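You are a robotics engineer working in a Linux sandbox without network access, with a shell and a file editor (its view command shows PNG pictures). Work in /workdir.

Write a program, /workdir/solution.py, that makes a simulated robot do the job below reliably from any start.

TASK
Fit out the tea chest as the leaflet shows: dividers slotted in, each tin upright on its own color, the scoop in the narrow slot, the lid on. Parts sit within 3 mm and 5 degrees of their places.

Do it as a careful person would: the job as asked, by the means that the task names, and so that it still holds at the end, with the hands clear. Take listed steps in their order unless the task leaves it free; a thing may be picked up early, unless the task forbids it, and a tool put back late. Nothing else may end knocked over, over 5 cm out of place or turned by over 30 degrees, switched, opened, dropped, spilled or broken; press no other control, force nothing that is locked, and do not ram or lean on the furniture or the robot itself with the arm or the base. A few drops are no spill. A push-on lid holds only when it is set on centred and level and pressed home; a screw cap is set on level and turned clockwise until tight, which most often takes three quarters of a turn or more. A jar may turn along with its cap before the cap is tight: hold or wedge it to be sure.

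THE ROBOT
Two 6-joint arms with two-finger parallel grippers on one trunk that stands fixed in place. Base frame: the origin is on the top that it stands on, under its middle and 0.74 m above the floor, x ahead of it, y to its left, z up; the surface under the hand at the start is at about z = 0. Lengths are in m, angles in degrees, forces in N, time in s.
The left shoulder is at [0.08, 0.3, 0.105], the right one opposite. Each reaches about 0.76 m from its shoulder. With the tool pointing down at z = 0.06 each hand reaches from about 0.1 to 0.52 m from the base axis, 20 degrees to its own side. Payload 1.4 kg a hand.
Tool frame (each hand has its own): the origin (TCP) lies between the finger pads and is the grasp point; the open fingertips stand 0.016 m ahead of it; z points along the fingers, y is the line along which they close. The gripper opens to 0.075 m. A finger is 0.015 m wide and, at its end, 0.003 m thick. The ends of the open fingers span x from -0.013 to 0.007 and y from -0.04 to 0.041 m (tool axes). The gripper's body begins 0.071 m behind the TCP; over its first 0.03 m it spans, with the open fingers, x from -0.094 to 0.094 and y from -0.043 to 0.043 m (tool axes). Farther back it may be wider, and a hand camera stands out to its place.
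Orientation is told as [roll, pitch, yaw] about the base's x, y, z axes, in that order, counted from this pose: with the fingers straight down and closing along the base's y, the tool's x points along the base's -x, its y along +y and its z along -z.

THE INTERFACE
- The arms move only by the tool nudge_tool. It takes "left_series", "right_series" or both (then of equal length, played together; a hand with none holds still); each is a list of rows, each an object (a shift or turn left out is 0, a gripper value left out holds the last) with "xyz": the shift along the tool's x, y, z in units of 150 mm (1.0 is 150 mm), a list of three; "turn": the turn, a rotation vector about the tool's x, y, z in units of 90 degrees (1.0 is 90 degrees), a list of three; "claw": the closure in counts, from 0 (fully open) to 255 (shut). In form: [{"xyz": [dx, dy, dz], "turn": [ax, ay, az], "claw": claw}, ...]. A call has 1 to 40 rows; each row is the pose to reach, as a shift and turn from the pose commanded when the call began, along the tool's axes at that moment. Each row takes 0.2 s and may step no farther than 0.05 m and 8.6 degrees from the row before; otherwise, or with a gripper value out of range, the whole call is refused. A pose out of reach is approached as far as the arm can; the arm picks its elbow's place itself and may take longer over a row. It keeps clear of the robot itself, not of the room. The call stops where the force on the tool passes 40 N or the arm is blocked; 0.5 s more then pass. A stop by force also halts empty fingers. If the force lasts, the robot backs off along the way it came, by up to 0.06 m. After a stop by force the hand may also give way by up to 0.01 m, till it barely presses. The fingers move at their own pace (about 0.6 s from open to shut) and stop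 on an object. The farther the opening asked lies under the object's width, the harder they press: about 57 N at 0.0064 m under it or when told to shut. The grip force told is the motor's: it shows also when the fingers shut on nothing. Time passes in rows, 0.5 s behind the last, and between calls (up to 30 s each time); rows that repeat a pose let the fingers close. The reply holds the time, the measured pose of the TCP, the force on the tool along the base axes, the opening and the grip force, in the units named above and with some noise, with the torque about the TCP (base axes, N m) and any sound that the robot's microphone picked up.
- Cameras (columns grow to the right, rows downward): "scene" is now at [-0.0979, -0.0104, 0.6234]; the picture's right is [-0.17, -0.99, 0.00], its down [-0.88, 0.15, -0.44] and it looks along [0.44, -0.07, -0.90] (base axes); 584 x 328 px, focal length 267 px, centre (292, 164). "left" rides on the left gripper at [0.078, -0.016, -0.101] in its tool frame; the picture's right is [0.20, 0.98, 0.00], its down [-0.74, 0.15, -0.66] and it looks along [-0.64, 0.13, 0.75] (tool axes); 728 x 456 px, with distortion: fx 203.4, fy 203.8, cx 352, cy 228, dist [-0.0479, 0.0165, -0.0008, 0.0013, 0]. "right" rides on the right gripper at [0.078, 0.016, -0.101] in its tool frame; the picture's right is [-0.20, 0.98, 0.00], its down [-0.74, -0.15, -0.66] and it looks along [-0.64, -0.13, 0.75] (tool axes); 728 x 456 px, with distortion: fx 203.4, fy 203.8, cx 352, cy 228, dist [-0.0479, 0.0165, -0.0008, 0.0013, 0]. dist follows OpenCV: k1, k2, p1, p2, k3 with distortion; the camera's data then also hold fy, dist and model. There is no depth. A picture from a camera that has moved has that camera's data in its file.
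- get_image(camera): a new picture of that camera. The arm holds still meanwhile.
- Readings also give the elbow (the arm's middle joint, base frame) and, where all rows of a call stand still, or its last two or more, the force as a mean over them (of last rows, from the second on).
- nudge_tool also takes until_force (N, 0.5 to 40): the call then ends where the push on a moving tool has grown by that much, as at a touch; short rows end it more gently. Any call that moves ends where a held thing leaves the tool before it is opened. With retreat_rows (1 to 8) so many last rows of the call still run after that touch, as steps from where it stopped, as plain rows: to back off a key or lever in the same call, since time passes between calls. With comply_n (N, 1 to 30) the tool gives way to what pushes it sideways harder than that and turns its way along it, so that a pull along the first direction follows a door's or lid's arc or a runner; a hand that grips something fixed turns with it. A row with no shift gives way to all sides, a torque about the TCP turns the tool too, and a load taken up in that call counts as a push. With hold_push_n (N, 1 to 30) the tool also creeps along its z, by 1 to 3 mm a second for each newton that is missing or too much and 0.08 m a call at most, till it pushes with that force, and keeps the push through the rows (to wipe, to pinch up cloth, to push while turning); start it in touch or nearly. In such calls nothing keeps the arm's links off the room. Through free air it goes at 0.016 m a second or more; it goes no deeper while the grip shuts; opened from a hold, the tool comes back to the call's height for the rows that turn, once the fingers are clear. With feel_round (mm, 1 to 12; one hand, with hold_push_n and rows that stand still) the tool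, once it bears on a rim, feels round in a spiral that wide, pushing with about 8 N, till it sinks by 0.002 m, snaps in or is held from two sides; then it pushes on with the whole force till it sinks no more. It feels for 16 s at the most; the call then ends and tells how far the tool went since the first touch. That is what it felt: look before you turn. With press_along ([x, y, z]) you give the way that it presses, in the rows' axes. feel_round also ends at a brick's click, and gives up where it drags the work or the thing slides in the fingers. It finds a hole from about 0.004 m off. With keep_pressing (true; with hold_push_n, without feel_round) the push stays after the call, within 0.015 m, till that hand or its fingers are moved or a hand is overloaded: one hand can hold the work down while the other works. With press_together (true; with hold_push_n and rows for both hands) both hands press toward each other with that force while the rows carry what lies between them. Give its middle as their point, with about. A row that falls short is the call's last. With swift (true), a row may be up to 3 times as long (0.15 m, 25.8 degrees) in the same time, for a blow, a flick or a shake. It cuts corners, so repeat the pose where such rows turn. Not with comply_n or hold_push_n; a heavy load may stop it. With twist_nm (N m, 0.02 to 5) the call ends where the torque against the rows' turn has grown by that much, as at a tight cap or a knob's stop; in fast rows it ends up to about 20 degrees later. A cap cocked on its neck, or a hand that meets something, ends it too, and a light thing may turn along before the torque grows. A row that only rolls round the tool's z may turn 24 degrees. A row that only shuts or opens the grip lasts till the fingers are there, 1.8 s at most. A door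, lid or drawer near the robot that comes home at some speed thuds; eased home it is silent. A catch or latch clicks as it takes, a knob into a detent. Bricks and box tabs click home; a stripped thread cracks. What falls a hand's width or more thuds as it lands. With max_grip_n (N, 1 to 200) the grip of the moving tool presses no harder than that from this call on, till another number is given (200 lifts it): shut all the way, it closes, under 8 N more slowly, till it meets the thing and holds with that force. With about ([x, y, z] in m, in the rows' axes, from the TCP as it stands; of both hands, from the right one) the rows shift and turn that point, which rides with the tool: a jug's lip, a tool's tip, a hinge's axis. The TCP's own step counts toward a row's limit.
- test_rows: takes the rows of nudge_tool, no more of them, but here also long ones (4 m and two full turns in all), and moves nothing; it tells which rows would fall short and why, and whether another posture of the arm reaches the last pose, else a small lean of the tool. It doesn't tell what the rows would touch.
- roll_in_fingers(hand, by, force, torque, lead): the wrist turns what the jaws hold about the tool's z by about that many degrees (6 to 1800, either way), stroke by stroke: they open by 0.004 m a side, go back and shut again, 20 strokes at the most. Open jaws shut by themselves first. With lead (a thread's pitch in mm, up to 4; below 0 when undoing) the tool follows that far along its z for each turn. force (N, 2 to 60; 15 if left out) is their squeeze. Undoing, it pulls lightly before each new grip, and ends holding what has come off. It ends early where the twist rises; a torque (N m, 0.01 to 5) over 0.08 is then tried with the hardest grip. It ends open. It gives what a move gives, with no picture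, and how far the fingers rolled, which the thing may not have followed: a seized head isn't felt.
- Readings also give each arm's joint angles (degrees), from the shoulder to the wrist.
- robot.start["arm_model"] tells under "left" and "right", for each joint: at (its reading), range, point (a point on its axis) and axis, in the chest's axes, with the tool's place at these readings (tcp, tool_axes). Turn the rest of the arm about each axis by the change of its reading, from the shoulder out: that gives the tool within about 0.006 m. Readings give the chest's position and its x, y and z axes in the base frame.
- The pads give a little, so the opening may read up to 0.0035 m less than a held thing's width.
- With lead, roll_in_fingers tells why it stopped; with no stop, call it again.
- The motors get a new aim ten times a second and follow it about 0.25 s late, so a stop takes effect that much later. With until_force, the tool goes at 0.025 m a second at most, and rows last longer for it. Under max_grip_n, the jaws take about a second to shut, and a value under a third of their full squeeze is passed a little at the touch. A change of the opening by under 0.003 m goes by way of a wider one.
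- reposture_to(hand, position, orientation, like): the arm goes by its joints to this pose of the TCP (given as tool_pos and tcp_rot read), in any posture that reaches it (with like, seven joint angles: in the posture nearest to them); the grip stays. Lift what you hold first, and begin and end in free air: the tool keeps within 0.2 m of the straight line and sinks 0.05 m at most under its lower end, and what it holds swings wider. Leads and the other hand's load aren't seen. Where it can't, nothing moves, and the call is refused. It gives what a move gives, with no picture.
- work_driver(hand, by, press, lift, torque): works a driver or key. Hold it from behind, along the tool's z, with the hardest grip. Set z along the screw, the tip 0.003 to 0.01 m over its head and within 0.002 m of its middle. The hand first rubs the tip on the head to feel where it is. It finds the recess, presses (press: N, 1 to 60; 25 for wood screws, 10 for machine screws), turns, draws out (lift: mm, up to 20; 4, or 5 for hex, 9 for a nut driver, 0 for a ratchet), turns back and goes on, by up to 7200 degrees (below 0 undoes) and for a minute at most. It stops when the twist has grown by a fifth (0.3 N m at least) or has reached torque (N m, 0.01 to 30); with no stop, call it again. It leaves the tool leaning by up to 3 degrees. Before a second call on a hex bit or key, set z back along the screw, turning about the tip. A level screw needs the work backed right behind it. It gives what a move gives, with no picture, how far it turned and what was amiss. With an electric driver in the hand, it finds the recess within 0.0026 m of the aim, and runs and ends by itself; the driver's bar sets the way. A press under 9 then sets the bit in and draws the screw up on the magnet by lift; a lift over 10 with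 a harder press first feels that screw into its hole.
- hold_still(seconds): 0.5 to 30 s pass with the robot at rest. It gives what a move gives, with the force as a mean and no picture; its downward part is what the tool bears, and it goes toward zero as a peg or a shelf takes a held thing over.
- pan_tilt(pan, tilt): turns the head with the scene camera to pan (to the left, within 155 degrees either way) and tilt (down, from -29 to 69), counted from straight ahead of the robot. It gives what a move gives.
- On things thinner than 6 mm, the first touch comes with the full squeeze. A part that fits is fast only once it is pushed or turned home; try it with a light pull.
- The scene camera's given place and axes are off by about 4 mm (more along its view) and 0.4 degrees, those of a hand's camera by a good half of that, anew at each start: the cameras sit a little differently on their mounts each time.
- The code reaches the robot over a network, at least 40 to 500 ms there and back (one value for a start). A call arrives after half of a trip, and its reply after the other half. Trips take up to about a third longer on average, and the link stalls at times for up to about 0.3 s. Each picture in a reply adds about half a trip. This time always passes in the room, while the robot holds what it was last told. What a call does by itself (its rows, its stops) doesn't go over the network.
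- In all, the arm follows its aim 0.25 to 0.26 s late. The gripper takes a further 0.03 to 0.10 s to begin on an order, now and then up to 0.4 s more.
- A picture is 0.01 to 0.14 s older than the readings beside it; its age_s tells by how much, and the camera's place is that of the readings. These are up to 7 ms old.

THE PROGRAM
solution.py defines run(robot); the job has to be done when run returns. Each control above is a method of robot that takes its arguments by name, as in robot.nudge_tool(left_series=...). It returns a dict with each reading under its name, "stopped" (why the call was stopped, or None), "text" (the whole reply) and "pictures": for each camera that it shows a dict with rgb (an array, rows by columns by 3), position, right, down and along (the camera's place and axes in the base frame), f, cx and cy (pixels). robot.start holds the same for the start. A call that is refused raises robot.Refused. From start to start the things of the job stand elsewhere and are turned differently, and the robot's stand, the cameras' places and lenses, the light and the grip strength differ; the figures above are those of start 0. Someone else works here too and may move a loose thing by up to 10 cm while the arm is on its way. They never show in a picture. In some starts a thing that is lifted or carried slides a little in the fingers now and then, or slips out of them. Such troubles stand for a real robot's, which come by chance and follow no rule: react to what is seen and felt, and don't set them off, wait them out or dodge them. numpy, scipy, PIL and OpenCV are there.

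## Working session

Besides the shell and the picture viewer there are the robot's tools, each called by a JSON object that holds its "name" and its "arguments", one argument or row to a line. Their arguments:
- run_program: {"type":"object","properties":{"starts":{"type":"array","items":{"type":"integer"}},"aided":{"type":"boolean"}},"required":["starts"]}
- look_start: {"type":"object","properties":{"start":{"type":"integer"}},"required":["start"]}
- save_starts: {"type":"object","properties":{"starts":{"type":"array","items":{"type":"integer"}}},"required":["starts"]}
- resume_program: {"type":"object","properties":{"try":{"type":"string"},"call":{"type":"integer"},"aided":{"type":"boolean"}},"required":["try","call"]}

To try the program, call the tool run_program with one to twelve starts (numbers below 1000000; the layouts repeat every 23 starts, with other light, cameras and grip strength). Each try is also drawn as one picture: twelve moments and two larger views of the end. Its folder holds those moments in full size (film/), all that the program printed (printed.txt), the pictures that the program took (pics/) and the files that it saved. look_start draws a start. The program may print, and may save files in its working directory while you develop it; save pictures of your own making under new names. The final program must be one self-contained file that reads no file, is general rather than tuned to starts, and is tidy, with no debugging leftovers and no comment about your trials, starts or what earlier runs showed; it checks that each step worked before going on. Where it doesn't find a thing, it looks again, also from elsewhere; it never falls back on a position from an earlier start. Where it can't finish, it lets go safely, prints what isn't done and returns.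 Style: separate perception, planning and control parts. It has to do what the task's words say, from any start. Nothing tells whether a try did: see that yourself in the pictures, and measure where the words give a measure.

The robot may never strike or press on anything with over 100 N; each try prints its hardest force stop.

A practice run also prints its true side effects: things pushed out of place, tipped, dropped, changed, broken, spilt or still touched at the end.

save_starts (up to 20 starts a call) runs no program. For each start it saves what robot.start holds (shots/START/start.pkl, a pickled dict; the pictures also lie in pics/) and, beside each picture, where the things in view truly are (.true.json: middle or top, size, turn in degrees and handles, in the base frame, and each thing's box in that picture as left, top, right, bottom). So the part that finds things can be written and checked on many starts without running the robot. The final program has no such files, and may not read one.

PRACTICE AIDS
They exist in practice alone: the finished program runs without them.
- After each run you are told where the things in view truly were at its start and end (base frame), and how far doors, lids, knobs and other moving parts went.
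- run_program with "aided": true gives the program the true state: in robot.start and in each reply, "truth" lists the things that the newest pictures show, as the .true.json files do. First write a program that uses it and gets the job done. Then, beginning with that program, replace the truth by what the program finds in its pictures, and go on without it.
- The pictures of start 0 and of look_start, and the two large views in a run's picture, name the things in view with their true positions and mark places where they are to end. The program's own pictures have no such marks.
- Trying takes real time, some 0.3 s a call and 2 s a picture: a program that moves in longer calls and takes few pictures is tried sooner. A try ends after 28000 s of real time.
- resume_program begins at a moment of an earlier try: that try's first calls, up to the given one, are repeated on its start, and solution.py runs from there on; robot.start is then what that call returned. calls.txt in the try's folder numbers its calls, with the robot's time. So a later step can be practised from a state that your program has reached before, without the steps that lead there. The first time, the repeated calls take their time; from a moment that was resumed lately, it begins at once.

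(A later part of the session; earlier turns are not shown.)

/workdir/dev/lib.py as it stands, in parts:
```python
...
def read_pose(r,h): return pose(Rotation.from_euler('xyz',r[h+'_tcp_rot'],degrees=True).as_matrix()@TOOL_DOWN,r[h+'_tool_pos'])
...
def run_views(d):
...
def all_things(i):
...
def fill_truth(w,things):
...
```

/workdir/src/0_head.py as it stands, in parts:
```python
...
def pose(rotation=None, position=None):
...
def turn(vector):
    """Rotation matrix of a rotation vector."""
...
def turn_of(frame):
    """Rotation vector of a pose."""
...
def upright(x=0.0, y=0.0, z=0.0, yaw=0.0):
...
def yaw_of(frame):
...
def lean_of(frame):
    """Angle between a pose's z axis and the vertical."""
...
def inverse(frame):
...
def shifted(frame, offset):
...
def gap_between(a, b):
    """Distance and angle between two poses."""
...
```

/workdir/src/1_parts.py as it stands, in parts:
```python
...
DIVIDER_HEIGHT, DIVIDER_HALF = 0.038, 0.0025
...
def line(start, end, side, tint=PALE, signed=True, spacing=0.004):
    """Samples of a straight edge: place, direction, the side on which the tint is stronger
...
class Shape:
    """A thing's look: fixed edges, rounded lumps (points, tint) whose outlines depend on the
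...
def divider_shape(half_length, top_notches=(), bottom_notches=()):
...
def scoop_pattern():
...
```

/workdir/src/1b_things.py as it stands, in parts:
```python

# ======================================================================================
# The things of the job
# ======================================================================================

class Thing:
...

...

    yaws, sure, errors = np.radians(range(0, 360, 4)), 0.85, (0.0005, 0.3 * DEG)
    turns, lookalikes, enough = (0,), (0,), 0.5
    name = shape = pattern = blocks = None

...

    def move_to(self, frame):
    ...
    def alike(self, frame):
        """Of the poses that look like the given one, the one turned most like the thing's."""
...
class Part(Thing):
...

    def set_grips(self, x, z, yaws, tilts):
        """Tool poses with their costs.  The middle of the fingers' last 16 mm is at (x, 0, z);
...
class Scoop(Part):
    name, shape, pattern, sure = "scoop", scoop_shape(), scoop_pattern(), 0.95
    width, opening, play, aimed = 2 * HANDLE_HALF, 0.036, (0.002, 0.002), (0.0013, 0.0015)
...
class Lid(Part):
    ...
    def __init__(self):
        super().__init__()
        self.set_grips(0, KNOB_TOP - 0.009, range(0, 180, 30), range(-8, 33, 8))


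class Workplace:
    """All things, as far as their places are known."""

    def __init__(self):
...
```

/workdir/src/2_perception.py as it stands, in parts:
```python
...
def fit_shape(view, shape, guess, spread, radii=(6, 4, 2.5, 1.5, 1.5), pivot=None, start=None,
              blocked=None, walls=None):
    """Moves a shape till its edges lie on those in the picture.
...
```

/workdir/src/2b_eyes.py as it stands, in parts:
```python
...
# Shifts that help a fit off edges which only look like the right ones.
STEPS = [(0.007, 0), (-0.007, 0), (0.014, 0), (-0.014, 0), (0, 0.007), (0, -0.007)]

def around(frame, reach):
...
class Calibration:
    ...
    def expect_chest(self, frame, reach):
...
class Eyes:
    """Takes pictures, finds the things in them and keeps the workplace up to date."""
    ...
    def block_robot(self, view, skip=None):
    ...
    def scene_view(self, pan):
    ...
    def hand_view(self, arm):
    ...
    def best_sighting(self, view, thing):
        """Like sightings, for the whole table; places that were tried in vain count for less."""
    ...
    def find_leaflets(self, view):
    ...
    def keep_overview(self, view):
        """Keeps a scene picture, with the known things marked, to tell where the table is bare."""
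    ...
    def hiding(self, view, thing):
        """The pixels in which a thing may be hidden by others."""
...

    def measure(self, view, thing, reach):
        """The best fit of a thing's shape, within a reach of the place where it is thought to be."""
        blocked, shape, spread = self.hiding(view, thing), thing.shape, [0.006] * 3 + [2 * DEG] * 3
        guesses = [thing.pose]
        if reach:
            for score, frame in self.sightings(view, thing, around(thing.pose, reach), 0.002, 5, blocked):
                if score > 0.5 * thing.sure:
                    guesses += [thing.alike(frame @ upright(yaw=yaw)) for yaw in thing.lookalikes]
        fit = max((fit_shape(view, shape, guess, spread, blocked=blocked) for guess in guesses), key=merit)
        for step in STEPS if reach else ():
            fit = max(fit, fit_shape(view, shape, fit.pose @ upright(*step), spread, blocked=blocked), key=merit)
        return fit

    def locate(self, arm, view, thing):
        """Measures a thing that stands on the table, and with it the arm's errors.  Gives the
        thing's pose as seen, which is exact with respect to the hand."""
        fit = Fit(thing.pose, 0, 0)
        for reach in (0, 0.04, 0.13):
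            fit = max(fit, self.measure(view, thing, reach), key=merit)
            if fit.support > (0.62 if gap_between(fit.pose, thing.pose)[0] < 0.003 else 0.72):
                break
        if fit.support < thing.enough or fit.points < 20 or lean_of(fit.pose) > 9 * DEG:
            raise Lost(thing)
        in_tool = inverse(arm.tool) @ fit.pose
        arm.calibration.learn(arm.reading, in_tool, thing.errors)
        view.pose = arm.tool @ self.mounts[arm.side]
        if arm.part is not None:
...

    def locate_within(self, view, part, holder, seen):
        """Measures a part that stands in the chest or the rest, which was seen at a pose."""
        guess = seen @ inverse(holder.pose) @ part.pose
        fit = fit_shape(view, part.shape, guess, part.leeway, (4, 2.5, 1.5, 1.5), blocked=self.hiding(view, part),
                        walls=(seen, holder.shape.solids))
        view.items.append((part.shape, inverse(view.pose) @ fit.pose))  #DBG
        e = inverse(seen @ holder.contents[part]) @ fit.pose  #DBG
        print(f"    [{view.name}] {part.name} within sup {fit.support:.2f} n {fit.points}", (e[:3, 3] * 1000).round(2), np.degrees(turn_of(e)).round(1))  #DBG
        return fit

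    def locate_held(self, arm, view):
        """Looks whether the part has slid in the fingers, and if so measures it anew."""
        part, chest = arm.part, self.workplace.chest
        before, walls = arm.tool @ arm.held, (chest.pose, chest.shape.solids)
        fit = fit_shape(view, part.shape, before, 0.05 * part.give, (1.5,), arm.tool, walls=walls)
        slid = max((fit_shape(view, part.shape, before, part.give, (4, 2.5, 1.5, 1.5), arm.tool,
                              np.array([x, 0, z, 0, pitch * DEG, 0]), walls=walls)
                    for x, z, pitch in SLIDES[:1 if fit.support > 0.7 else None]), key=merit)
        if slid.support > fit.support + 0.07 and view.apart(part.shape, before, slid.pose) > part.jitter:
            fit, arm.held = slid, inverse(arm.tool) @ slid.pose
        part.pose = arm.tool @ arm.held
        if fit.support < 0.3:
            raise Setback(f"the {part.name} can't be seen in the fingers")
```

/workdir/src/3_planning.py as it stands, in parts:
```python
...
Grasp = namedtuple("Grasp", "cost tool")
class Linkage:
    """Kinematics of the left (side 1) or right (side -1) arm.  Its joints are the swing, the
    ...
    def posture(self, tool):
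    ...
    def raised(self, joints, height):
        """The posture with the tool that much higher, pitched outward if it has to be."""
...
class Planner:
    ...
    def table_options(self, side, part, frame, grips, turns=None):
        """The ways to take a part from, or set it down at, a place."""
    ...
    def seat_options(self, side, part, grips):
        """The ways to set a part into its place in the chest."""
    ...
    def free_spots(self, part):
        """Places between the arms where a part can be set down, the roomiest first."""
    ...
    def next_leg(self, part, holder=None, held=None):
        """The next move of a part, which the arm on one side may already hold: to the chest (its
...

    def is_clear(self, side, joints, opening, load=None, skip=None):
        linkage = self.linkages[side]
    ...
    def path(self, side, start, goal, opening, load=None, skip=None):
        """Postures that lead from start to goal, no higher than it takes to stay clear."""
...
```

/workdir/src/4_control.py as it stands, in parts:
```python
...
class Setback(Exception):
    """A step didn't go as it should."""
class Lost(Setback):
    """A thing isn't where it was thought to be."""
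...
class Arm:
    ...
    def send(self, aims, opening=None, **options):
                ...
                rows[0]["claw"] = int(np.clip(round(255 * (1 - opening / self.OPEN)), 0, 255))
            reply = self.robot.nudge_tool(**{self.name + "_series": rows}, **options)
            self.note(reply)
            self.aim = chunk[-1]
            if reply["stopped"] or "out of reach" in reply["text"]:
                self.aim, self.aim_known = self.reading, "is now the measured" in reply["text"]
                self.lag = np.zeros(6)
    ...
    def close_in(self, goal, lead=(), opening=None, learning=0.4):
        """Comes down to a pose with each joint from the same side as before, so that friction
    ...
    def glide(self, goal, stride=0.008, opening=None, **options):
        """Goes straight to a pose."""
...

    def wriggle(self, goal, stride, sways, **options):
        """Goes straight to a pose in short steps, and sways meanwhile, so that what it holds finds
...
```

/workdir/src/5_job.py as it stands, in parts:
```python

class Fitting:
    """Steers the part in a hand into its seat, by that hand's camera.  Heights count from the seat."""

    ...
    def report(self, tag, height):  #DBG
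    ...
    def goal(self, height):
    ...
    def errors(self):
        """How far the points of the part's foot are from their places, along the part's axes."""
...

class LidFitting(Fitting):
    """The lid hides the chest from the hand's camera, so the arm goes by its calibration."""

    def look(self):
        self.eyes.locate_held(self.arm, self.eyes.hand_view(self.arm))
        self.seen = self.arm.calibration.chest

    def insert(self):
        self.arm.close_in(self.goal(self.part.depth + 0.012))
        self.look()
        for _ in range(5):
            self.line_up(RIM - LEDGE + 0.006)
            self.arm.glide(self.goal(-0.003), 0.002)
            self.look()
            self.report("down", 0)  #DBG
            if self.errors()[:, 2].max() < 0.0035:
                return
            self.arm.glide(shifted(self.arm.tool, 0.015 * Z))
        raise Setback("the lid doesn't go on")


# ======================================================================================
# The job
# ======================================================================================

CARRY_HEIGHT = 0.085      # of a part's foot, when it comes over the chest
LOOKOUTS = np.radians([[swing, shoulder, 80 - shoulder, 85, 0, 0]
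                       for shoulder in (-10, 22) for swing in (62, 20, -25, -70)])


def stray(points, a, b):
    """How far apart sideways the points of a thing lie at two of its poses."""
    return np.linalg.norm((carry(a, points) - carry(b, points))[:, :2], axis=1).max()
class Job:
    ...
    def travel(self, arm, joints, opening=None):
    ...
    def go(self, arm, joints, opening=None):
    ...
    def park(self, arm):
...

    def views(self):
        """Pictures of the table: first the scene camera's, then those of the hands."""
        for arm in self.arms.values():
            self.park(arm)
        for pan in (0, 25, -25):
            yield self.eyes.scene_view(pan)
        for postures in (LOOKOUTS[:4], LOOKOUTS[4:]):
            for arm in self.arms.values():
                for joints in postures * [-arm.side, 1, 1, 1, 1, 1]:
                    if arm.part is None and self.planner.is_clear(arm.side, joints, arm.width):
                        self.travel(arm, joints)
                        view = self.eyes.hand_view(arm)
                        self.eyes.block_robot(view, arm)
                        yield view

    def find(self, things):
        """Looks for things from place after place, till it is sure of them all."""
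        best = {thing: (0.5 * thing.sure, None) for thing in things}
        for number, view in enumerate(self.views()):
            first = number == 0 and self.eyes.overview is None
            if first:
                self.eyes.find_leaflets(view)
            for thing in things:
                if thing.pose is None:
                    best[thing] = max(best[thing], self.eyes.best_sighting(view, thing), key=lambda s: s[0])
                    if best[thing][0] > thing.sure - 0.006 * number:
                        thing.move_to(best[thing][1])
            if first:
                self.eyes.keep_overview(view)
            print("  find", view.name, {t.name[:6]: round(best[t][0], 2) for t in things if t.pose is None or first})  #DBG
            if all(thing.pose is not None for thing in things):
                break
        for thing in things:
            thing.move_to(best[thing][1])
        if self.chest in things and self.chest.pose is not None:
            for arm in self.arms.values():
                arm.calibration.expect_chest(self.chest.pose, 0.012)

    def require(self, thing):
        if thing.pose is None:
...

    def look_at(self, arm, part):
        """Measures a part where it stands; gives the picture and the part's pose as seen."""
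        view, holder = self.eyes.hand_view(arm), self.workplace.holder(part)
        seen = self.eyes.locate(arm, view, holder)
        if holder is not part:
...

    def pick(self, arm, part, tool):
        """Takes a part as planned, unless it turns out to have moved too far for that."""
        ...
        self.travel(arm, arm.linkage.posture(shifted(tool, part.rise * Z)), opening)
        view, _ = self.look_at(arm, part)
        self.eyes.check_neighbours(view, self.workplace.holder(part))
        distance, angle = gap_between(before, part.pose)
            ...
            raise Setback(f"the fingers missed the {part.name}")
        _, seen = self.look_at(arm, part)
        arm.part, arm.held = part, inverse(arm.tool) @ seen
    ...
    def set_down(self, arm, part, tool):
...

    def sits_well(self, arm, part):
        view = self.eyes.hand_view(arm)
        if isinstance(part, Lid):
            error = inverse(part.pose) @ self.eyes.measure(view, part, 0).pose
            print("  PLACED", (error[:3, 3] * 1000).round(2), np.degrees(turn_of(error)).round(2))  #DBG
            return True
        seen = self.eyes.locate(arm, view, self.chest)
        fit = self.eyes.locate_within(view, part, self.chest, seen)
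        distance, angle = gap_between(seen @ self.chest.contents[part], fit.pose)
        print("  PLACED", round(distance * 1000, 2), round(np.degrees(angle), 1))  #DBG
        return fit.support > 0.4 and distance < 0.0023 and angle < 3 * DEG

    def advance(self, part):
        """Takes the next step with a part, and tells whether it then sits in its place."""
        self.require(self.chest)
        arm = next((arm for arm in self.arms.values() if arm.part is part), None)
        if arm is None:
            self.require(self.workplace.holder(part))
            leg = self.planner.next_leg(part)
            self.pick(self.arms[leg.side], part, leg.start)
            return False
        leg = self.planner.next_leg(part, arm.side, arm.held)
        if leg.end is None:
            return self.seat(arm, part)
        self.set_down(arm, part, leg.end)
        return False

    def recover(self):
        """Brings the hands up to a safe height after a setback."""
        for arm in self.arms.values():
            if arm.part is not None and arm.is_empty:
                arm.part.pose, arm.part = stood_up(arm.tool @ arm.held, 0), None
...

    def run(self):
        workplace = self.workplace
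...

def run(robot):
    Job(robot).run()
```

```bash
cd /workdir; cat > dev/ed.py <<'E'
def sub(f,a,b):
    f='/workdir/src/'+f; s=open(f).read(); assert s.count(a)==1,(f,s.count(a),a); open(f,'w').write(s.replace(a,b))
def between(f,a,b,new):
    f='/workdir/src/'+f; s=open(f).read(); assert s.count(a)==1,(f,s.count(a),a); i=s.index(a); j=s.index(b,i+1) if b else len(s); open(f,'w').write(s[:i]+new+s[j:])
E
cd dev; python - <<'E'
from ed import *
between('1_parts.py','def divider_shape','def rest_shape','''def divider_shape(half_length, top_notches=(), bottom_notches=()):
    """On top, a darker strip of end grain shows at each end and beside each notch."""
    half, top, notch, grain = DIVIDER_HALF, DIVIDER_HEIGHT, 0.0029, 0.00125

    def pieces(notches):
        stops = [-half_length] + [x + s * notch for x in notches for s in (-1, 1)] + [half_length]
        return list(zip(stops[::2], stops[1::2]))

    def across(x, side):
        return line([x, -half, top], [x, half, top], side * X, spacing=0.002)

    edges, solids = [], [box(-half_length, half_length, -half, half, top / 2 - 0.001, top / 2 + 0.001)]
    for a, b in pieces(top_notches):
        edges += [line([a, s * half, top], [b, s * half, top], -s * Y, spacing=0.002) for s in (-1, 1)]
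        edges += [across(x + s * inset, s) for x, s in ((a, 1), (b, -1)) for inset in (0, grain)]
        solids.append(box(a, b, -half, half, top / 2, top))
    for a, b in pieces(bottom_notches):
        edges += [line([a, s * half, 0], [b, s * half, 0], Z, signed=False) for s in (-1, 1)]
        solids.append(box(a, b, -half, half, 0, top / 2))
    for x in bottom_notches:
        edges += [across(x + s * (notch + inset), s * side) for s in (-1, 1) for inset, side in ((0, -1), (grain, 1))]
    return Shape(edges, solids=solids)


''')
E
python t14.py 020_start13 40 60;  python t14.py 020_start5 0 63;  python t14.py 020_start1 30 90; python t14.py 020_start9 10 60
```

```text
45 divide r0 0.77->0.52 => 0.80 [-7.4 -0.   0. ]
47 divide r0 0.77->0.53 => 0.80 [-7.4 -0.   0. ]
50 divide r0 0.73->0.50 => 0.75 [-7.3  0.   0.1]
53 held 0.79->0.53/0.63 [-6.4  0.   0.4] [ 0.  -0.8 -0. ] | chest r0 0.92->0.79
55 held 0.76->0.51/0.63 [ 4.7  0.  -0. ] [-0.  -0.2 -0. ] | chest r0 0.92->0.90
57 held 0.78->0.52/0.67 [ 3.2  0.  -0. ] [ 0.  -0.2 -0. ] | chest r0 0.88->0.85
59 held 0.78->0.52/0.67 [-6.9  0.  -0.4] [ 0.   0.6 -0. ] | chest r0 0.85->0.82
19 divide r0 0.12->0.13 => 0.81 [-3.4 -5.7 -3.3] | divide r0.04 0.89->0.81
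21 divide r0 0.76->0.67 => 0.67 [0. 0. 0.]
24 divide r0 0.81->0.68 => 0.68 [0. 0. 0.]
27 held 0.91->0.71/0.85 [ 0.3 -0.  -1.4] [-0.  -1.3 -0. ] | chest r0 0.54->0.29 => 0.79 [15.3  0.   0. ] | chest r0.04 0.91->0.79
29 held 0.91->0.75/0.82 [ 0.2 -0.  -1.3] [-0.  -1.2 -0. ] | chest r0 0.91->0.78
31 held 0.94->0.73/0.87 [ 0.3 -0.  -1.2] [-0.  -1.2 -0. ] | chest r0 0.87->0.82
33 held 0.93->0.73/0.85 [ 0.2 -0.  -1.3] [-0.  -1.1 -0. ] | chest r0 0.87->0.83
35 held 0.98->0.75/0.80 [ 1.1 -0.1  0.4] [-0.  -1.3 -0.1] | chest r0 0.86->0.86
37 held 0.81->0.65/0.75 [ 0.8  0.  -1.4] [-0.  -2.1 -0. ] | chest r0 0.84->0.85
41 chest r0 0.84->0.77
43 divide r0 0.78->0.74
45 divide r0 0.85->0.79
48 divide r0 0.78->0.73
51 held 0.77->0.83/0.82 [ 0.  -0.1  0.2] [-0. -0. -0.] | chest r0 0.87->0.75
53 held 0.78->0.83/0.83 [ 0.1 -0.1  0.2] [-0.  -0.1 -0. ] | chest r0 0.87->0.79
55 held 0.82->0.87/0.87 [ 0.1 -0.1  0.2] [-0.  -0.2 -0. ] | chest r0 0.84->0.75
57 held 0.82->0.87/0.87 [ 0.5 -0.1  0.8] [-0.  -0.8 -0. ] | chest r0 0.82->0.73
59 held 0.92->0.94/0.93 [ 0.5 -0.   0.8] [-0.  -0.7 -0. ] | chest r0 0.83->0.79
63 chest r0 0.84->0.74
30 divide r0 0.80->0.76
33 divide r0 0.76->0.70 => 0.70 [0. 0. 0.]
36 held 0.90->0.76/0.80 [ 0.3  0.  -0.2] [0.  0.8 0. ] | chest r0 0.45->0.30 => 0.82 [-11.5  -0.    0. ] | chest r0.04 0.88->0.82
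38 held 0.93->0.72/0.80 [-0.3  0.1 -1.2] [ 0.   1.2 -0. ] | chest r0 0.88->0.80
40 held 0.94->0.73/0.79 [-0.7 -0.   1. ] [0.  0.1 0. ] | chest r0 0.87->0.84
42 held 0.95->0.78/0.78 [-0.5 -0.   0.1] [0.  0.5 0. ] | chest r0 0.87->0.84
44 held 1.00->0.81/0.80 [-0.4  0.   0.1] [0.  0.4 0. ] | chest r0 0.92->0.86
46 held 0.86->0.74/0.74 [ 0.5 -0.   0.1] [0.  0.6 0. ] | chest r0 0.87->0.87
50 chest r0 0.85->0.79
52 divide r0 0.82->0.80
54 divide r0 0.82->0.80
57 divide r0 0.71->0.63 => 0.63 [0. 0. 0.] | divide r0.04 0.71->0.63 | divide r0.13 0.71->0.63
60 held 0.92->0.78/0.91 [-1.1 -0.   0.1] [ 0.  -0.2  0. ] | chest r0 0.88->0.70 => 0.70 [-0. -0. -0.]
62 held 0.91->0.77/0.86 [-1.1 -0.   0.1] [-0.  -0.2  0. ] | chest r0 0.84->0.77
64 held 0.95->0.80/0.85 [-1.1 -0.   0.1] [-0.  -0.2  0. ] | chest r0 0.87->0.78
66 held 0.93->0.80/0.91 [-1.2 -0.   1. ] [-0.   0.5  0. ] | chest r0 0.81->0.75
68 held 0.91->0.71/0.96 [-1.8 -0.   1.2] [-0.   1.2  0. ] | chest r0 0.86->0.78
70 held 0.88->0.67/0.94 [-2.  -0.   1.2] [0.  1.6 0. ] | chest r0 0.86->0.78
72 held 0.70->0.55/0.94 [-2.4 -0.   1.4] [0.  2.2 0. ] | chest r0 0.82->0.76
74 held 0.96->0.88/0.88 [ 0.1 -0.   0.2] [-0.  -0.1  0. ] | chest r0 0.88->0.79
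76 held 0.95->0.87/0.87 [ 0.1 -0.   0.2] [ 0.  -0.1  0. ] | chest r0 0.83->0.77
78 held 0.95->0.87/0.87 [ 0.1 -0.   0.3] [ 0.  -0.2  0. ] | chest r0 0.82->0.76
80 held 0.33->0.33/0.89 [-2.6 -0.   1.6] [-0.   2.6  0. ] | chest r0 0.80->0.76
82 held 0.85->0.79/0.81 [ 1.1 -0.   0.2] [0.  0.4 0. ] | chest r0 0.86->0.78
84 held 0.87->0.86/0.86 [-0.5 -0.   0.1] [0.  0.6 0. ] | chest r0 0.81->0.78
86 held 0.89->0.91/0.91 [-0.5 -0.   0.2] [0.  0.6 0. ] | chest r0 0.82->0.76
88 held 0.94->0.95/0.96 [-0.5 -0.   0.1] [0.  0.6 0. ] | chest r0 0.90->0.83
11 divide r0 0.10->0.09 => 0.71 [-0.7 17.5  3.6] | divide r0.04 0.78->0.71
13 divide r0 0.70->0.64 => 0.65 [-0.  0. -0.]
16 divide r0 0.71->0.63 => 0.64 [-0. -0. -0.]
19 held 0.96->0.84/0.85 [-0.8 -0.1 -0.2] [-0.   1.   0.1] | chest r0 0.72->0.46 => 0.83 [ 0.6  1.3 -1.3] | chest r0.04 0.90->0.83
21 held 0.99->0.87/0.87 [-0.9 -0.1 -0.3] [-0.   1.1  0.1] | chest r0 0.92->0.88
23 held 1.00->0.87/0.87 [-0.9 -0.1 -0.3] [-0.   1.1  0.1] | chest r0 0.89->0.85
25 held 1.00->0.88/0.88 [-0.9 -0.1 -0.3] [-0.   1.1  0.1] | chest r0 0.86->0.84
27 held 0.95->0.84/0.85 [-0.8 -0.1 -0.2] [-0.   0.9  0.1] | chest r0 0.90->0.88
31 chest r0 0.86->0.80
33 divide r0 0.75->0.73
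35 divide r0 0.77->0.76
38 divide r0 0.71->0.67 => 0.67 [ 0. -0. -0.]
41 held 0.93->0.68/0.96 [-0.1 -0.1  0.8] [-0.   0.8  0. ] | chest r0 0.83->0.75
43 held 0.95->0.70/0.98 [-0.1 -0.1  0.8] [-0.   0.7  0. ] | chest r0 0.84->0.78
45 held 0.96->0.71/0.99 [-0.1 -0.1  0.8] [-0.   0.8  0. ] | chest r0 0.86->0.79
47 held 0.94->0.69/0.97 [-0.2 -0.1  0.8] [-0.   0.9  0. ] | chest r0 0.86->0.79
49 held 0.89->0.82/0.95 [-0.2 -0.1  0.8] [-0.   0.8  0. ] | chest r0 0.87->0.84
53 chest r0 0.87->0.75
57 lid r0 0.26->0.27 => 0.46 [-21.7 -38.6   0.9] | lid r0.04 0.46->0.46 | lid r0.13 0.46->0.46
```

```bash
cd /workdir/dev; cat t8.py; grep -h "PLACED\|down" ../runs/020_start{1,5,9}/trace.txt | head -40; python t14.py 020_start9 57 57; python ov.py 020_start9 57 1 0.8
```

```text
from lib import *
import time
AREA=((0.0,0.72),(-0.78,0.75))
def scene_sets():
    for d in sorted(glob.glob('runs/009_*')+glob.glob('runs/010_*')):
        i=int(d.split('start')[1])%23; vs=run_views(d)
        for v in vs:
            b=[circle(0.045,0,12),]
            b=[np.vstack([circle(0.045,0,12),circle(0.025,0.4,12)])]
            for s,h in((1,'left'),(-1,'right')):
                k=Linkage(s); b+=k.bodies(k.posture(read_pose(v.state,h)),.075)
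            v.blocked=v.covered(b,1)
        yield i,vs
if __name__=='__main__':
  which=sys.argv[1].split(',')
  for i,vs in scene_sets():
    w=Workplace(); fill_truth(w,all_things(i)); out=[]; t0=time.time()
    things={'chest':[w.chest],'rest':[w.rest],'lid':[w.lid],'scoop':[w.scoop],'tins':w.tins}
    for key in which:
      for th in things[key]:
        for v in (vs if key!='tins' else vs[:2]):
            if not v.shows(th.pose[:3,3][None],np.zeros_like(v.blocked))[0]: out.append('   --   '); continue
            yaws=np.radians(np.arange(0,180 if key in('lid','tins') else 360,{'tins':15,'chest':5,'lid':5}.get(key,4)))
            bl=v.blocked
            if key=='tins': bl=v.covered([carry(w.chest.pose,corners(box(-.08,.08,-.03,.075,.008,.008)))],1)
            if key=='scoop': bl=v.covered([carry(t.pose,t.outline()) for t in [w.chest,w.lid,w.rest,*w.dividers]],1)
            pk=scan(v,th.pattern,AREA,0.003,yaws,count=10,blocked=bl)
            def ok(T):
                dy=(yaw_of(T)-yaw_of(th.pose)); per={'lid':np.pi/2,'tins':1e-6}.get(key,2*np.pi)
                return np.linalg.norm(T[:2,3]-th.pose[:2,3])<0.03 and abs((dy+per/2)%per-per/2)<0.2
            good=[s for s,T in pk if ok(T)]; bad=[(s,T) for s,T in pk if not ok(T)]
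            g=good[0] if good else 0; b=bad[0][0] if bad else 0
            out.append(f"{th.name[:3]} {g:.2f}/{b:.2f}"+(f"!{np.linalg.norm(bad[0][1][:2,3]-th.pose[:2,3]):.2f}" if b>g-0.05 else ''))
    print(i,f'{time.time()-t0:.0f}s',' '.join(out),flush=True)
  PLACED 0.53 0.0
  PLACED 0.93 0.1
   down [ 0.04 -0.4  -1.2 ] [-0.17 -0.25 -0.06]
  PLACED [ 0.42 -1.21 -1.52] [-0.49 -0.32 -0.17]
  PLACED 0.72 0.2
  PLACED 0.1 0.4
   down [ 1.53 -0.67  4.1 ] [-2.88 -0.15  0.07]
   down [0.51 1.51 6.93] [-0.32  0.48 -0.22]
   down [0.69 1.57 6.91] [-0.42  0.74 -0.14]
   down [ 1.3  -0.26  4.24] [-2.88 -0.18  0.  ]
   down [ 0.41 -0.36  0.59] [-0.44  0.18 -0.1 ]
  PLACED [ 0.48 -0.02  0.48] [-0.11 -0.19 -0.15]
  PLACED 0.93 0.1
  PLACED 0.23 0.3
   down [-2.39 -0.34 11.68] [ 0.25 -0.17  0.17]
   down [-1.26 -1.85  8.59] [-2.46 -0.06 -0.57]
   down [-2.74  0.65 11.35] [ 0.21 -0.48  0.38]
   down [-1.81 -1.17  6.13] [ 0.14 -0.18 -0.61]
   down [-2.05  0.85 11.37] [ 0.25 -0.49  0.02]
   down [-1.54  1.53  7.7 ] [ 0.17 -0.39 -0.58]
   down [-0.46  0.27  7.86] [ 0.25 -0.32 -0.64]
   down [-2.54 -0.39  7.39] [ 0.98 -0.86 -1.32]
   down [-3.11 -1.36  7.41] [ 1.08 -0.95 -1.24]
   down [-0.11 -5.16  4.22] [-1.23 -0.71 -0.33]
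57 lid r0 0.26->0.27 => 0.46 [-21.7 -38.6   0.9] | lid r0.04 0.46->0.46 | lid r0.13 0.46->0.46
```

View /workdir/view/a.png

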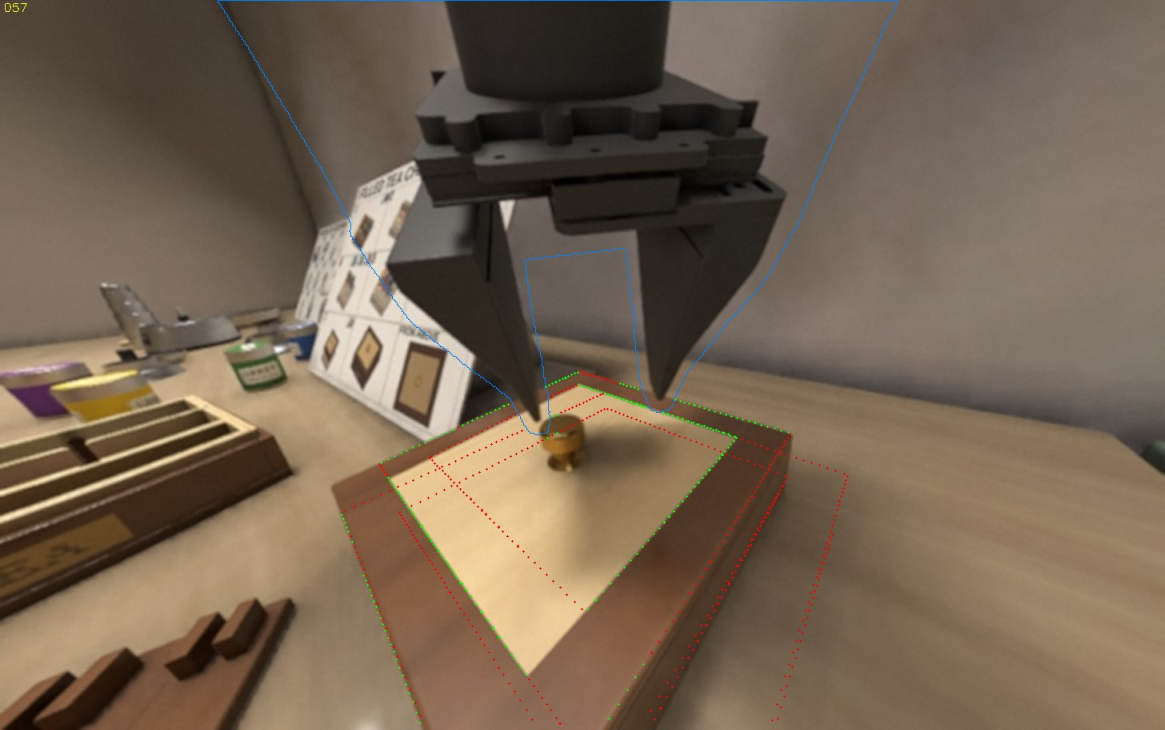

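```bash
cd /workdir/dev; cat > t8.py <<'E'
from lib import *
import time
class A: pass
for d in sorted(glob.glob('/workdir/runs/009_*')+glob.glob('/workdir/runs/010_*')):
    i=int(d.split('start')[1])%23; vs=run_views(d)
    truth=Workplace(); fill_truth(truth,all_things(i))
    w=Workplace(); e=Eyes.__new__(Eyes); e.workplace=w; e.arms={}
    for s,h in((1,'left'),(-1,'right')):
        a=A(); a.linkage=Linkage(s); a.joints=a.linkage.posture(read_pose(vs[0].state,h)); a.width=.075; a.part=None; e.arms[s]=a
    for v in vs: e.block_robot(v)
    e.find_leaflets(vs[0]); out=[]
    for th,tr in zip([w.chest,w.lid,w.rest,*w.tins,w.scoop],[truth.chest,truth.lid,truth.rest,*truth.tins,truth.scoop]):
        g=b=0; gs=[]
        for v in vs:
            pk=e.sightings(v,th,count=6)
            def ok(T):
                per={Lid:np.pi/2,Tin:1e-6}.get(type(th),2*np.pi); dy=yaw_of(T)-yaw_of(tr.pose)
                return np.linalg.norm(T[:2,3]-tr.pose[:2,3])<0.03 and abs((dy+per/2)%per-per/2)<0.3
            gs.append(max([s for s,T in pk if ok(T)],default=0)); b=max([b]+[s for s,T in pk if not ok(T) and (isinstance(th,(Rest,Scoop)) or np.linalg.norm(T[:2,3]-tr.pose[:2,3])>.03)])
        th.move_to(tr.pose); out.append(f'{th.name[:3]} {100*gs[0]:3.0f},{100*max(gs):3.0f}/{100*b:2.0f}')
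    print(f'{i:2d}',' '.join(out),flush=True)
E
(python t8.py > /tmp/t8.txt 2>&1 &) ; python - <<'E'
from ed import *
between('2b_eyes.py','    def measure(self','    def locate(self','''    def measure(self, view, thing, reach):
        """The best fit of a thing's shape, within a reach of the place where it is thought to be."""
        blocked, shape = self.hiding(view, thing), thing.shape

        def best_fit(guesses):
            return max((fit_shape(view, shape, guess, [0.006] * 3 + [2 * DEG] * 3, blocked=blocked)
                        for guess in guesses), key=merit)

        if not reach:
            return best_fit([thing.pose])
        sightings = self.sightings(view, thing, around(thing.pose, reach), 0.002, 5, blocked)
        fit = best_fit([thing.pose] + [frame for score, frame in sightings if score > 0.5 * thing.sure])
        fit = best_fit([fit.pose @ upright(*step, yaw=yaw) for step in STEPS for yaw in thing.lookalikes])
        return fit._replace(pose=thing.alike(fit.pose))

''')
sub('2b_eyes.py','STEPS = [(0.007, 0),','STEPS = [(0, 0), (0.007, 0),')
between('2b_eyes.py','        fit = Fit(thing.pose, 0, 0)','        in_tool = inverse','''        fit = Fit(thing.pose, 0, 0)
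        for reach in (0, 0.04, 0.13):
            fit = max(fit, self.measure(view, thing, reach), key=merit)
            distance, angle = gap_between(fit.pose, thing.pose)
            if fit.support > (0.6 if distance < 0.003 else 0.7):
                break
        enough = 0.45 if distance < 0.005 and angle < 10 * DEG else 0.58
        if fit.support < enough or fit.points < 20 or lean_of(fit.pose) > 9 * DEG:
            raise Lost(thing)
''')
between('2b_eyes.py','    def locate_within','    def locate_held','''    def locate_within(self, view, part, holder, seen):
        """Measures a part that stands in the chest or the rest, which was seen at a pose."""
        guess = seen @ inverse(holder.pose) @ part.pose
        fit = fit_shape(view, part.shape, guess, part.leeway, (4, 2.5, 1.5, 1.5), blocked=self.hiding(view, part),
                        walls=(seen, holder.shape.solids))
        view.items.append((part.shape, inverse(view.pose) @ fit.pose))  #DBG
        e = inverse(seen @ holder.contents[part]) @ fit.pose  #DBG
        print(f"    [{view.name}] {part.name} within sup {fit.support:.2f} n {fit.points}", (e[:3, 3] * 1000).round(2), np.degrees(turn_of(e)).round(1))  #DBG
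        return fit

    def locate_part(self, arm, view, part):
        """Measures a part wherever it stands.  Gives its pose and that of its holder, as seen."""
        holder = self.workplace.holder(part)
        if holder is part:
            return (self.locate(arm, view, part),) * 2
        if isinstance(part, Lid):
            frame = arm.calibration.chest
            fit = max((self.measure(view, part, reach) for reach in (0, 0.01)), key=merit)
        else:
            frame = self.locate(arm, view, holder)
            fit = self.locate_within(view, part, holder, frame)
        if fit.support < 0.4:
            raise Lost(holder)
        part.pose = holder.pose @ inverse(frame) @ fit.pose
        return fit.pose, frame

''')
sub('2b_eyes.py','SLIDES[:1 if fit.support > 0.7 else None]','SLIDES[:1 if fit.support > 0.62 else None]')
sub('2b_eyes.py','slid.support > fit.support + 0.07','slid.support > fit.support + 0.13')
sub('1b_things.py','turns, lookalikes, enough = (0,), (0,), 0.5','turns, lookalikes = (0,), (0,)')
between('4_control.py','    def wriggle','\nclass Fitting','')
between('4_control.py','class LidFitting',None,'''class LidFitting(Fitting):
    """The lid hides the chest from the hand's camera, so it is set on by touch: one corner dips
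    outside the chest's lip and is drawn against it, and then the lid is laid flat."""

    CORNER = np.array([1, 1, 0]) / np.sqrt(2)

    def look(self):
        self.eyes.locate_held(self.arm, self.eyes.hand_view(self.arm))
        self.seen = self.arm.calibration.chest

    def dipped(self, height, outward, tilt):
        dip = pose(turn(tilt * DEG * np.cross(Z, self.CORNER)), self.seat[:3, 3] + height * Z + outward * self.CORNER)
        return self.seen @ dip @ pose(self.seat[:3, :3]) @ inverse(self.arm.held)

    def insert(self):
        self.arm.close_in(self.goal(self.part.depth + 0.012))
        for _ in range(3):
            self.look()
            for _ in range(2):
                self.arm.close_in(self.dipped(0.02, 0.005, 3.3))
            self.report("hover", 0.02)  #DBG
            for stage in ((0.0095, 0.005, 3.3), (0.0095, -0.005, 3.3), (0.002, -0.005, 0), (-0.003, -0.002, 0)):
                self.arm.glide(self.dipped(*stage), 0.002)
                self.report("stage", 0)  #DBG
            self.look()
            self.report("down", 0)  #DBG
            if self.errors()[:, 2].max() < 0.0035:
                return
            self.arm.glide(shifted(self.arm.tool, 0.02 * Z))
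        raise Setback("the lid doesn't go on")

''')
between('5_job.py','    def look_at','    def pick','''    def look_at(self, arm, part):
        return self.eyes.locate_part(arm, self.eyes.hand_view(arm), part)

''')
sub('5_job.py','''        view, _ = self.look_at(arm, part)
''','''        view = self.eyes.hand_view(arm)
        self.eyes.locate_part(arm, view, part)
''')
sub('5_job.py','_, seen = self.look_at(arm, part)','seen, _ = self.look_at(arm, part)')
between('5_job.py','    def sits_well','    def recover','''    def sits_well(self, arm, part):
        seen, chest = self.look_at(arm, part)
        error = inverse(chest @ self.chest.contents[part]) @ seen
        print("  PLACED", (error[:3, 3] * 1000).round(2), np.degrees(turn_of(error)).round(2))  #DBG
        return part.is_home(error)

    def survey(self, arm, lid, grip):
        """Lets the empty hand measure the chest from where it will set the lid on."""
        tool = self.planner.seat_options(arm.side, lid, grip[None])[0].tool
        self.travel(arm, arm.linkage.raised(arm.linkage.posture(tool), 0.035), lid.opening)
        self.eyes.locate(arm, self.eyes.hand_view(arm), self.chest)

    def advance(self, part):
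        """Takes the next step with a part, and tells whether it then sits in its place."""
        self.require(self.chest)
        arm = next((arm for arm in self.arms.values() if arm.part is part), None)
        if arm is None:
            self.require(self.workplace.holder(part))
            leg = self.planner.next_leg(part)
            arm = self.arms[leg.side]
            if isinstance(part, Lid) and leg.end is None and part not in self.chest.contents:
                self.survey(arm, part, inverse(part.pose) @ leg.start)
            self.pick(arm, part, leg.start)
            return False
        leg = self.planner.next_leg(part, arm.side, arm.held)
        if leg.end is None:
            return self.seat(arm, part)
        self.set_down(arm, part, leg.end)
        return False

''')
sub('1b_things.py','''    def set_grips(self''','''    def is_home(self, error):
        """Whether the part is near enough to its seat, given its pose counted from there."""
        distance, angle = gap_between(error, upright())
        return distance < 0.0023 and angle < 3 * DEG

    def set_grips(self''')
sub('1b_things.py','''        self.set_grips(0, KNOB_TOP - 0.009, range(0, 180, 30), range(-8, 33, 8))
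''','''        self.set_grips(0, KNOB_TOP - 0.009, range(0, 180, 30), range(-8, 33, 8))

    def is_home(self, error):
        """A lid that lies level and below the top of the lip is held in place by it."""
        return error[2, 3] < 0.0025 and lean_of(error) < 1.3 * DEG and np.hypot(*error[:2, 3]) < 0.005
''')
E
sleep 240; cat /tmp/t8.txt
```

```text
 0 che 118,118/43 lid 112,115/ 0 div 113,113/98 blu  95, 95/ 0 gre  91, 91/ 0 red 100,100/ 0 bla 102,108/79 pur  90, 90/ 0 yel 102,102/49 sco  90, 92/79
 1 che 101,109/43 lid 105,108/73 div   0, 75/74 blu  95, 97/54 gre  95, 95/44 red  96, 97/48 bla  96,105/61 pur  93, 93/57 yel  95, 95/69 sco   0,  0/84
 2 che 106,109/49 lid 115,115/62 div  98,104/97 blu  98, 98/60 gre  94, 95/82 red  91, 91/54 bla  99,101/64 pur  91, 92/42 yel  88, 96/89 sco 101,102/82
 3 che 116,116/52 lid 115,115/69 div 107,107/96 blu  94, 94/55 gre  96, 99/42 red 102,103/79 bla   0, 87/75 pur  93, 94/65 yel  96,100/81 sco 104,104/77
 4 che 109,109/45 lid 117,117/ 0 div 108,108/92 blu  90, 90/ 0 gre  99,101/61 red 104,106/65 bla 106,106/68 pur  92, 92/ 0 yel 102,102/83 sco  78, 80/86
 5 che 109,110/46 lid 118,118/ 0 div 105,110/97 blu  96, 98/47 gre  98,101/63 red 102,102/77 bla  97, 99/74 pur  94, 95/70 yel  98,100/80 sco  92, 94/82
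 6 che 112,114/44 lid 113,113/69 div 124,124/110 blu  91, 91/36 gre 102,102/57 red  96, 97/63 bla 103,103/67 pur  93, 96/54 yel 101,102/81 sco 100,106/79
 7 che 104,104/45 lid 107,107/ 0 div  91, 94/84 blu  96, 98/42 gre  98,100/66 red 102,102/ 0 bla 107,108/75 pur  95, 98/62 yel 100,101/66 sco 100,106/81
 8 che 107,108/43 lid 116,116/69 div  97,106/92 blu 100,100/54 gre  97, 98/ 0 red 102,102/ 0 bla 101,102/71 pur  99, 99/48 yel 101,101/60 sco 109,114/84
 9 che 118,122/57 lid 109,113/69 div 104,104/91 blu 100,101/54 gre 101,101/55 red 100,100/54 bla  66, 66/75 pur  96, 96/36 yel 101,102/ 0 sco   0,  0/90
10 che 113,116/43 lid 105,109/ 0 div  95, 97/85 blu  99, 99/ 0 gre  98,102/57 red  96, 97/45 bla 106,109/65 pur  96, 97/ 0 yel 101,101/74 sco 103,110/84
11 che 102,104/41 lid 114,116/ 0 div  96,102/90 blu  88, 90/66 gre  94, 94/47 red 105,106/75 bla 100,102/84 pur  96, 96/74 yel 102,103/76 sco  99,101/81Traceback (most recent call last):
  File "<stdin>", line 59, in <module>
  File "/workdir/dev/ed.py", line 4, in between
    f='/workdir/src/'+f; s=open(f).read(); assert s.count(a)==1,(f,s.count(a),a); i=s.index(a); j=s.index(b,i+1) if b else len(s); open(f,'w').write(s[:i]+new+s[j:])
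                                                                                                  ~~~~~~~^^^^^^^
ValueError: substring not found
```

```bash
cd /workdir/dev; grep -n "^class \|^# The job" ../src/4_control.py ../src/5_job.py; python - <<'E'
from ed import *
s=open('/workdir/src/5_job.py').read(); i=s.index('\n# ======================================================================================\n# The job')
c=open('/workdir/src/4_control.py').read(); c=c[:c.index('\n    def wriggle')]
open('/workdir/src/4_control.py','w').write(c+s[:i]); open('/workdir/src/5_job.py','w').write(s[i:])
between('4_control.py','class LidFitting',None,'''class LidFitting(Fitting):
    """The lid hides the chest from the hand's camera, so it is set on by touch: one corner dips
    outside the chest's lip and is drawn against it, and then the lid is laid flat."""

    CORNER = np.array([1, 1, 0]) / np.sqrt(2)

    def look(self):
        self.eyes.locate_held(self.arm, self.eyes.hand_view(self.arm))
        self.seen = self.arm.calibration.chest

    def dipped(self, height, outward, tilt):
        dip = pose(turn(tilt * DEG * np.cross(Z, self.CORNER)), self.seat[:3, 3] + height * Z + outward * self.CORNER)
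        return self.seen @ dip @ pose(self.seat[:3, :3]) @ inverse(self.arm.held)

    def insert(self):
        self.arm.close_in(self.goal(self.part.depth + 0.012))
        for _ in range(3):
            self.look()
            for _ in range(2):
                self.arm.close_in(self.dipped(0.02, 0.005, 3.3))
            self.report("hover", 0.02)  #DBG
            for stage in ((0.0095, 0.005, 3.3), (0.0095, -0.005, 3.3), (0.002, -0.005, 0), (-0.003, -0.002, 0)):
                self.arm.glide(self.dipped(*stage), 0.002)
                self.report("stage", 0)  #DBG
            self.look()
            self.report("down", 0)  #DBG
            if self.errors()[:, 2].max() < 0.0035:
                return
            self.arm.glide(shifted(self.arm.tool, 0.02 * Z))
        raise Setback("the lid doesn't go on")

''')
between('5_job.py','    def look_at','    def pick','''    def look_at(self, arm, part):
        return self.eyes.locate_part(arm, self.eyes.hand_view(arm), part)

''')
sub('5_job.py','''        view, _ = self.look_at(arm, part)
''','''        view = self.eyes.hand_view(arm)
        self.eyes.locate_part(arm, view, part)
''')
sub('5_job.py','_, seen = self.look_at(arm, part)','seen, _ = self.look_at(arm, part)')
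between('5_job.py','    def sits_well','    def recover','''    def sits_well(self, arm, part):
        seen, chest = self.look_at(arm, part)
        error = inverse(chest @ self.chest.contents[part]) @ seen
        print("  PLACED", (error[:3, 3] * 1000).round(2), np.degrees(turn_of(error)).round(2))  #DBG
        return part.is_home(error)

    def survey(self, arm, lid, grip):
        """Lets the empty hand measure the chest from where it will set the lid on."""
        tool = self.planner.seat_options(arm.side, lid, grip[None])[0].tool
        self.travel(arm, arm.linkage.raised(arm.linkage.posture(tool), 0.035), lid.opening)
        self.eyes.locate(arm, self.eyes.hand_view(arm), self.chest)

    def advance(self, part):
        """Takes the next step with a part, and tells whether it then sits in its place."""
        self.require(self.chest)
        arm = next((arm for arm in self.arms.values() if arm.part is part), None)
        if arm is None:
            self.require(self.workplace.holder(part))
            leg = self.planner.next_leg(part)
            arm = self.arms[leg.side]
            if isinstance(part, Lid) and leg.end is None and part not in self.chest.contents:
                self.survey(arm, part, inverse(part.pose) @ leg.start)
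            self.pick(arm, part, leg.start)
            return False
        leg = self.planner.next_leg(part, arm.side, arm.held)
        if leg.end is None:
            return self.seat(arm, part)
        self.set_down(arm, part, leg.end)
        return False

''')
sub('1b_things.py','''    def set_grips(self''','''    def is_home(self, error):
        """Whether the part is near enough to its seat, given its pose counted from there."""
        distance, angle = gap_between(error, upright())
        return distance < 0.0023 and angle < 3 * DEG

    def set_grips(self''')
sub('1b_things.py','''        self.set_grips(0, KNOB_TOP - 0.009, range(0, 180, 30), range(-8, 33, 8))
''','''        self.set_grips(0, KNOB_TOP - 0.009, range(0, 180, 30), range(-8, 33, 8))

    def is_home(self, error):
        """A lid that lies level and below the top of the lip is held in place by it."""
        return error[2, 3] < 0.0025 and lean_of(error) < 1.3 * DEG and np.hypot(*error[:2, 3]) < 0.005
''')
E
grep -n "^class " ../src/4_control.py ../src/5_job.py; sleep 150; tail -n +13 /tmp/t8.txt
```

```text
../src/4_control.py:7:class Setback(Exception):
../src/4_control.py:11:class Lost(Setback):
../src/4_control.py:19:class Arm:
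../src/5_job.py:3:class Fitting:
../src/5_job.py:76:class LidFitting(Fitting):
../src/5_job.py:98:# The job
../src/5_job.py:111:class Job:
../src/4_control.py:7:class Setback(Exception):
../src/4_control.py:11:class Lost(Setback):
../src/4_control.py:19:class Arm:
../src/4_control.py:137:class Fitting:
../src/4_control.py:210:class LidFitting(Fitting):
../src/5_job.py:16:class Job:
12 che 103,108/56 lid 107,111/ 0 div 100,100/89 blu  90, 91/44 gre  86,100/64 red  96,100/ 0 bla 107,109/66 pur  92, 92/48 yel 102,103/65 sco 107,117/86
13 che 102,107/46 lid 111,115/ 0 div 108,121/105 blu   0, 82/42 gre  98, 98/ 0 red 100,100/46 bla  65, 65/69 pur  97, 97/45 yel  92, 95/51 sco 101,105/80
14 che 106,107/46 lid 116,116/45 div  98, 98/82 blu  86, 87/29 gre  97, 97/ 0 red  96, 98/47 bla 105,106/62 pur  92, 93/ 0 yel  99,101/ 0 sco   0, 61/71
15 che 113,115/57 lid 117,117/51 div 115,115/101 blu  97, 98/44 gre  98, 98/ 0 red 105,106/57 bla  97, 99/62 pur  91, 91/52 yel 102,102/75 sco 106,109/81
16 che 100,102/44 lid 109,110/ 0 div 113,115/101 blu  93, 95/46 gre  94,102/58 red 100,100/44 bla  98,106/74 pur  92, 95/77 yel  89,100/81 sco  91, 94/79
17 che  97,103/50 lid 117,117/ 0 div 111,115/100 blu  95, 96/ 0 gre  93,100/60 red 101,102/52 bla 108,108/68 pur  99,100/66 yel 100,100/ 0 sco 110,114/83
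18 che 114,119/44 lid 115,116/ 0 div  99, 99/90 blu  34, 92/40 gre  97,102/61 red 102,102/62 bla 105,109/71 pur  89, 91/ 0 yel 101,101/63 sco 107,112/84
19 che 116,119/ 0 lid 115,117/77 div 106,115/99 blu  95, 96/58 gre  95, 95/74 red 101,101/61 bla  97,101/68 pur   0, 73/23 yel  95,100/71 sco  89, 93/77
20 che 116,116/47 lid 111,111/69 div 107,107/95 blu  93, 94/83 gre  88, 96/69 red  96, 96/52 bla 105,106/72 pur  90, 91/42 yel  90, 94/88 sco 103,103/79
21 che 110,118/44 lid 111,116/ 0 div 101,101/91 blu  96, 97/64 gre  98, 98/50 red  99,100/77 bla 107,107/68 pur  98, 98/70 yel 102,103/66 sco  83, 85/75
```

```bash
cd /workdir/dev; python - <<'E'
from ed import *
between('5_job.py','    def views(self)','    def require','''    def views(self):
        """Sets of pictures of the table: first the scene camera's, then one after another from the hands."""
        for arm in self.arms.values():
            self.park(arm)
        yield [self.eyes.scene_view(pan) for pan in (0, 25, -25)]
        for postures in (LOOKOUTS[:4], LOOKOUTS[4:]):
            for arm in self.arms.values():
                for joints in postures * [-arm.side, 1, 1, 1, 1, 1]:
                    if arm.part is None and self.planner.is_clear(arm.side, joints, arm.width):
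                        self.travel(arm, joints)
                        view = self.eyes.hand_view(arm)
                        self.eyes.block_robot(view, arm)
                        yield [view]

    def find(self, things):
        """Looks for things from place after place, till it is sure of them all."""
        best = {thing: (0.5 * thing.sure, None) for thing in things}
        for number, views in enumerate(self.views()):
            first = self.eyes.overview is None
            if first:
                self.eyes.find_leaflets(views[0])
            for thing in things:
                if thing.pose is None:
                    best[thing] = max(best[thing], *(self.eyes.best_sighting(view, thing) for view in views),
                                      key=lambda sighting: sighting[0])
                    if best[thing][0] > thing.sure - 0.008 * number:
                        thing.move_to(best[thing][1])
            if first:
                self.eyes.keep_overview(views[0])
            print("  find", views[0].name, {t.name[:3]: round(best[t][0], 2) for t in things if t.pose is None or not number})  #DBG
            if all(thing.pose is not None for thing in things):
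                break
        for thing in things:
            thing.move_to(best[thing][1])
        if self.chest in things and self.chest.pose is not None:
            for arm in self.arms.values():
                arm.calibration.expect_chest(self.chest.pose, 0.012)

''')
sub('1b_things.py','scoop_pattern(), 0.95','scoop_pattern(), 0.91')
between('5_job.py','    def run(self)','def run(robot)','''    def withdraw(self):
        """Sets down whatever the hands hold, and takes them clear of the table."""
        for _ in range(3):
            try:
                self.recover()
                for arm in self.arms.values():
                    if arm.part is not None:
                        self.set_down(arm, arm.part, self.planner.resting_place(arm.side, arm.part, arm.held))
                    self.park(arm)
                return
            except Setback as error:
                print(f"While withdrawing, {error}.")

    def run(self):
        workplace = self.workplace
        to_do = list(workplace.parts)
        try:
            self.find([self.chest, workplace.lid, workplace.rest, *workplace.tins, workplace.scoop])
            while to_do:
                print("==", to_do[0].name)  #DBG
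                self.fit_in(to_do[0])
                to_do.pop(0)
        except Setback as error:
            print(f"Stopped, as {error}. Not in place: {', '.join(part.name for part in to_do)}.")
        self.withdraw()


''')
sub('3_planning.py','''    def is_clear(self''','''    def resting_place(self, side, part, held):
        """A tool pose at which a held part can be left on the table."""
        best = min((self.table_options(side, part, spot, inverse(held)[None])[0] for spot in self.free_spots(part)),
                   key=lambda option: option.cost, default=Grasp(np.inf, None))
        if not np.isfinite(best.cost):
            raise Setback(f"there is no room to set the {part.name} down")
        return best.tool

    def is_clear(self''')
sub('4_control.py','''            reply = self.robot.nudge_tool(**{self.name + "_series": rows}, **options)
''','''            try:
                reply = self.robot.nudge_tool(**{self.name + "_series": rows}, **options)
            except self.robot.Refused as refusal:
                raise Setback(f"a move of the {self.name} arm was refused: {refusal}") from refusal
''')
E
cat > ../solution.py <<'E'
import sys; sys.path.insert(0,'/workdir/dev')
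import debug
def run(robot): debug.go(robot)
E
cat harness.py; python -c "import lib"
```

```text
import pickle, time, numpy as np
class Spy:
    """Wraps the robot and records every call."""
    def __init__(s,robot):
        s._r=robot; s.start=robot.start; s.Refused=robot.Refused
        s._f=open('log.pkl','wb'); s._n=0; s._dump('start',{},robot.start)
    def _dump(s,name,kw,r):
        r=dict(r); r['pictures']={c:{k:v for k,v in p.items() if k!='rgb'} for c,p in r.get('pictures',{}).items()}
        pickle.dump((s._n,name,kw,r),s._f); s._f.flush()
    def note(s,tag,data):
        pickle.dump((s._n,'note',tag,data),s._f); s._f.flush()
    def __getattr__(s,name):
        f=getattr(s._r,name)
        def g(**kw):
            s._n+=1
            r=f(**kw); s._dump(name,kw,r)
            for l in r.get('text','').split('\n'):
                if any(w in l.lower() for w in ('sound','heard','stopped','reach','left the')): print(f'  !! {s._n}',l[:200])
            return r
        return g
def load(d):
    out=[]
    with open(d+'/log.pkl','rb') as f:
        while True:
            try: out.append(pickle.load(f))
            except EOFError: return out
```

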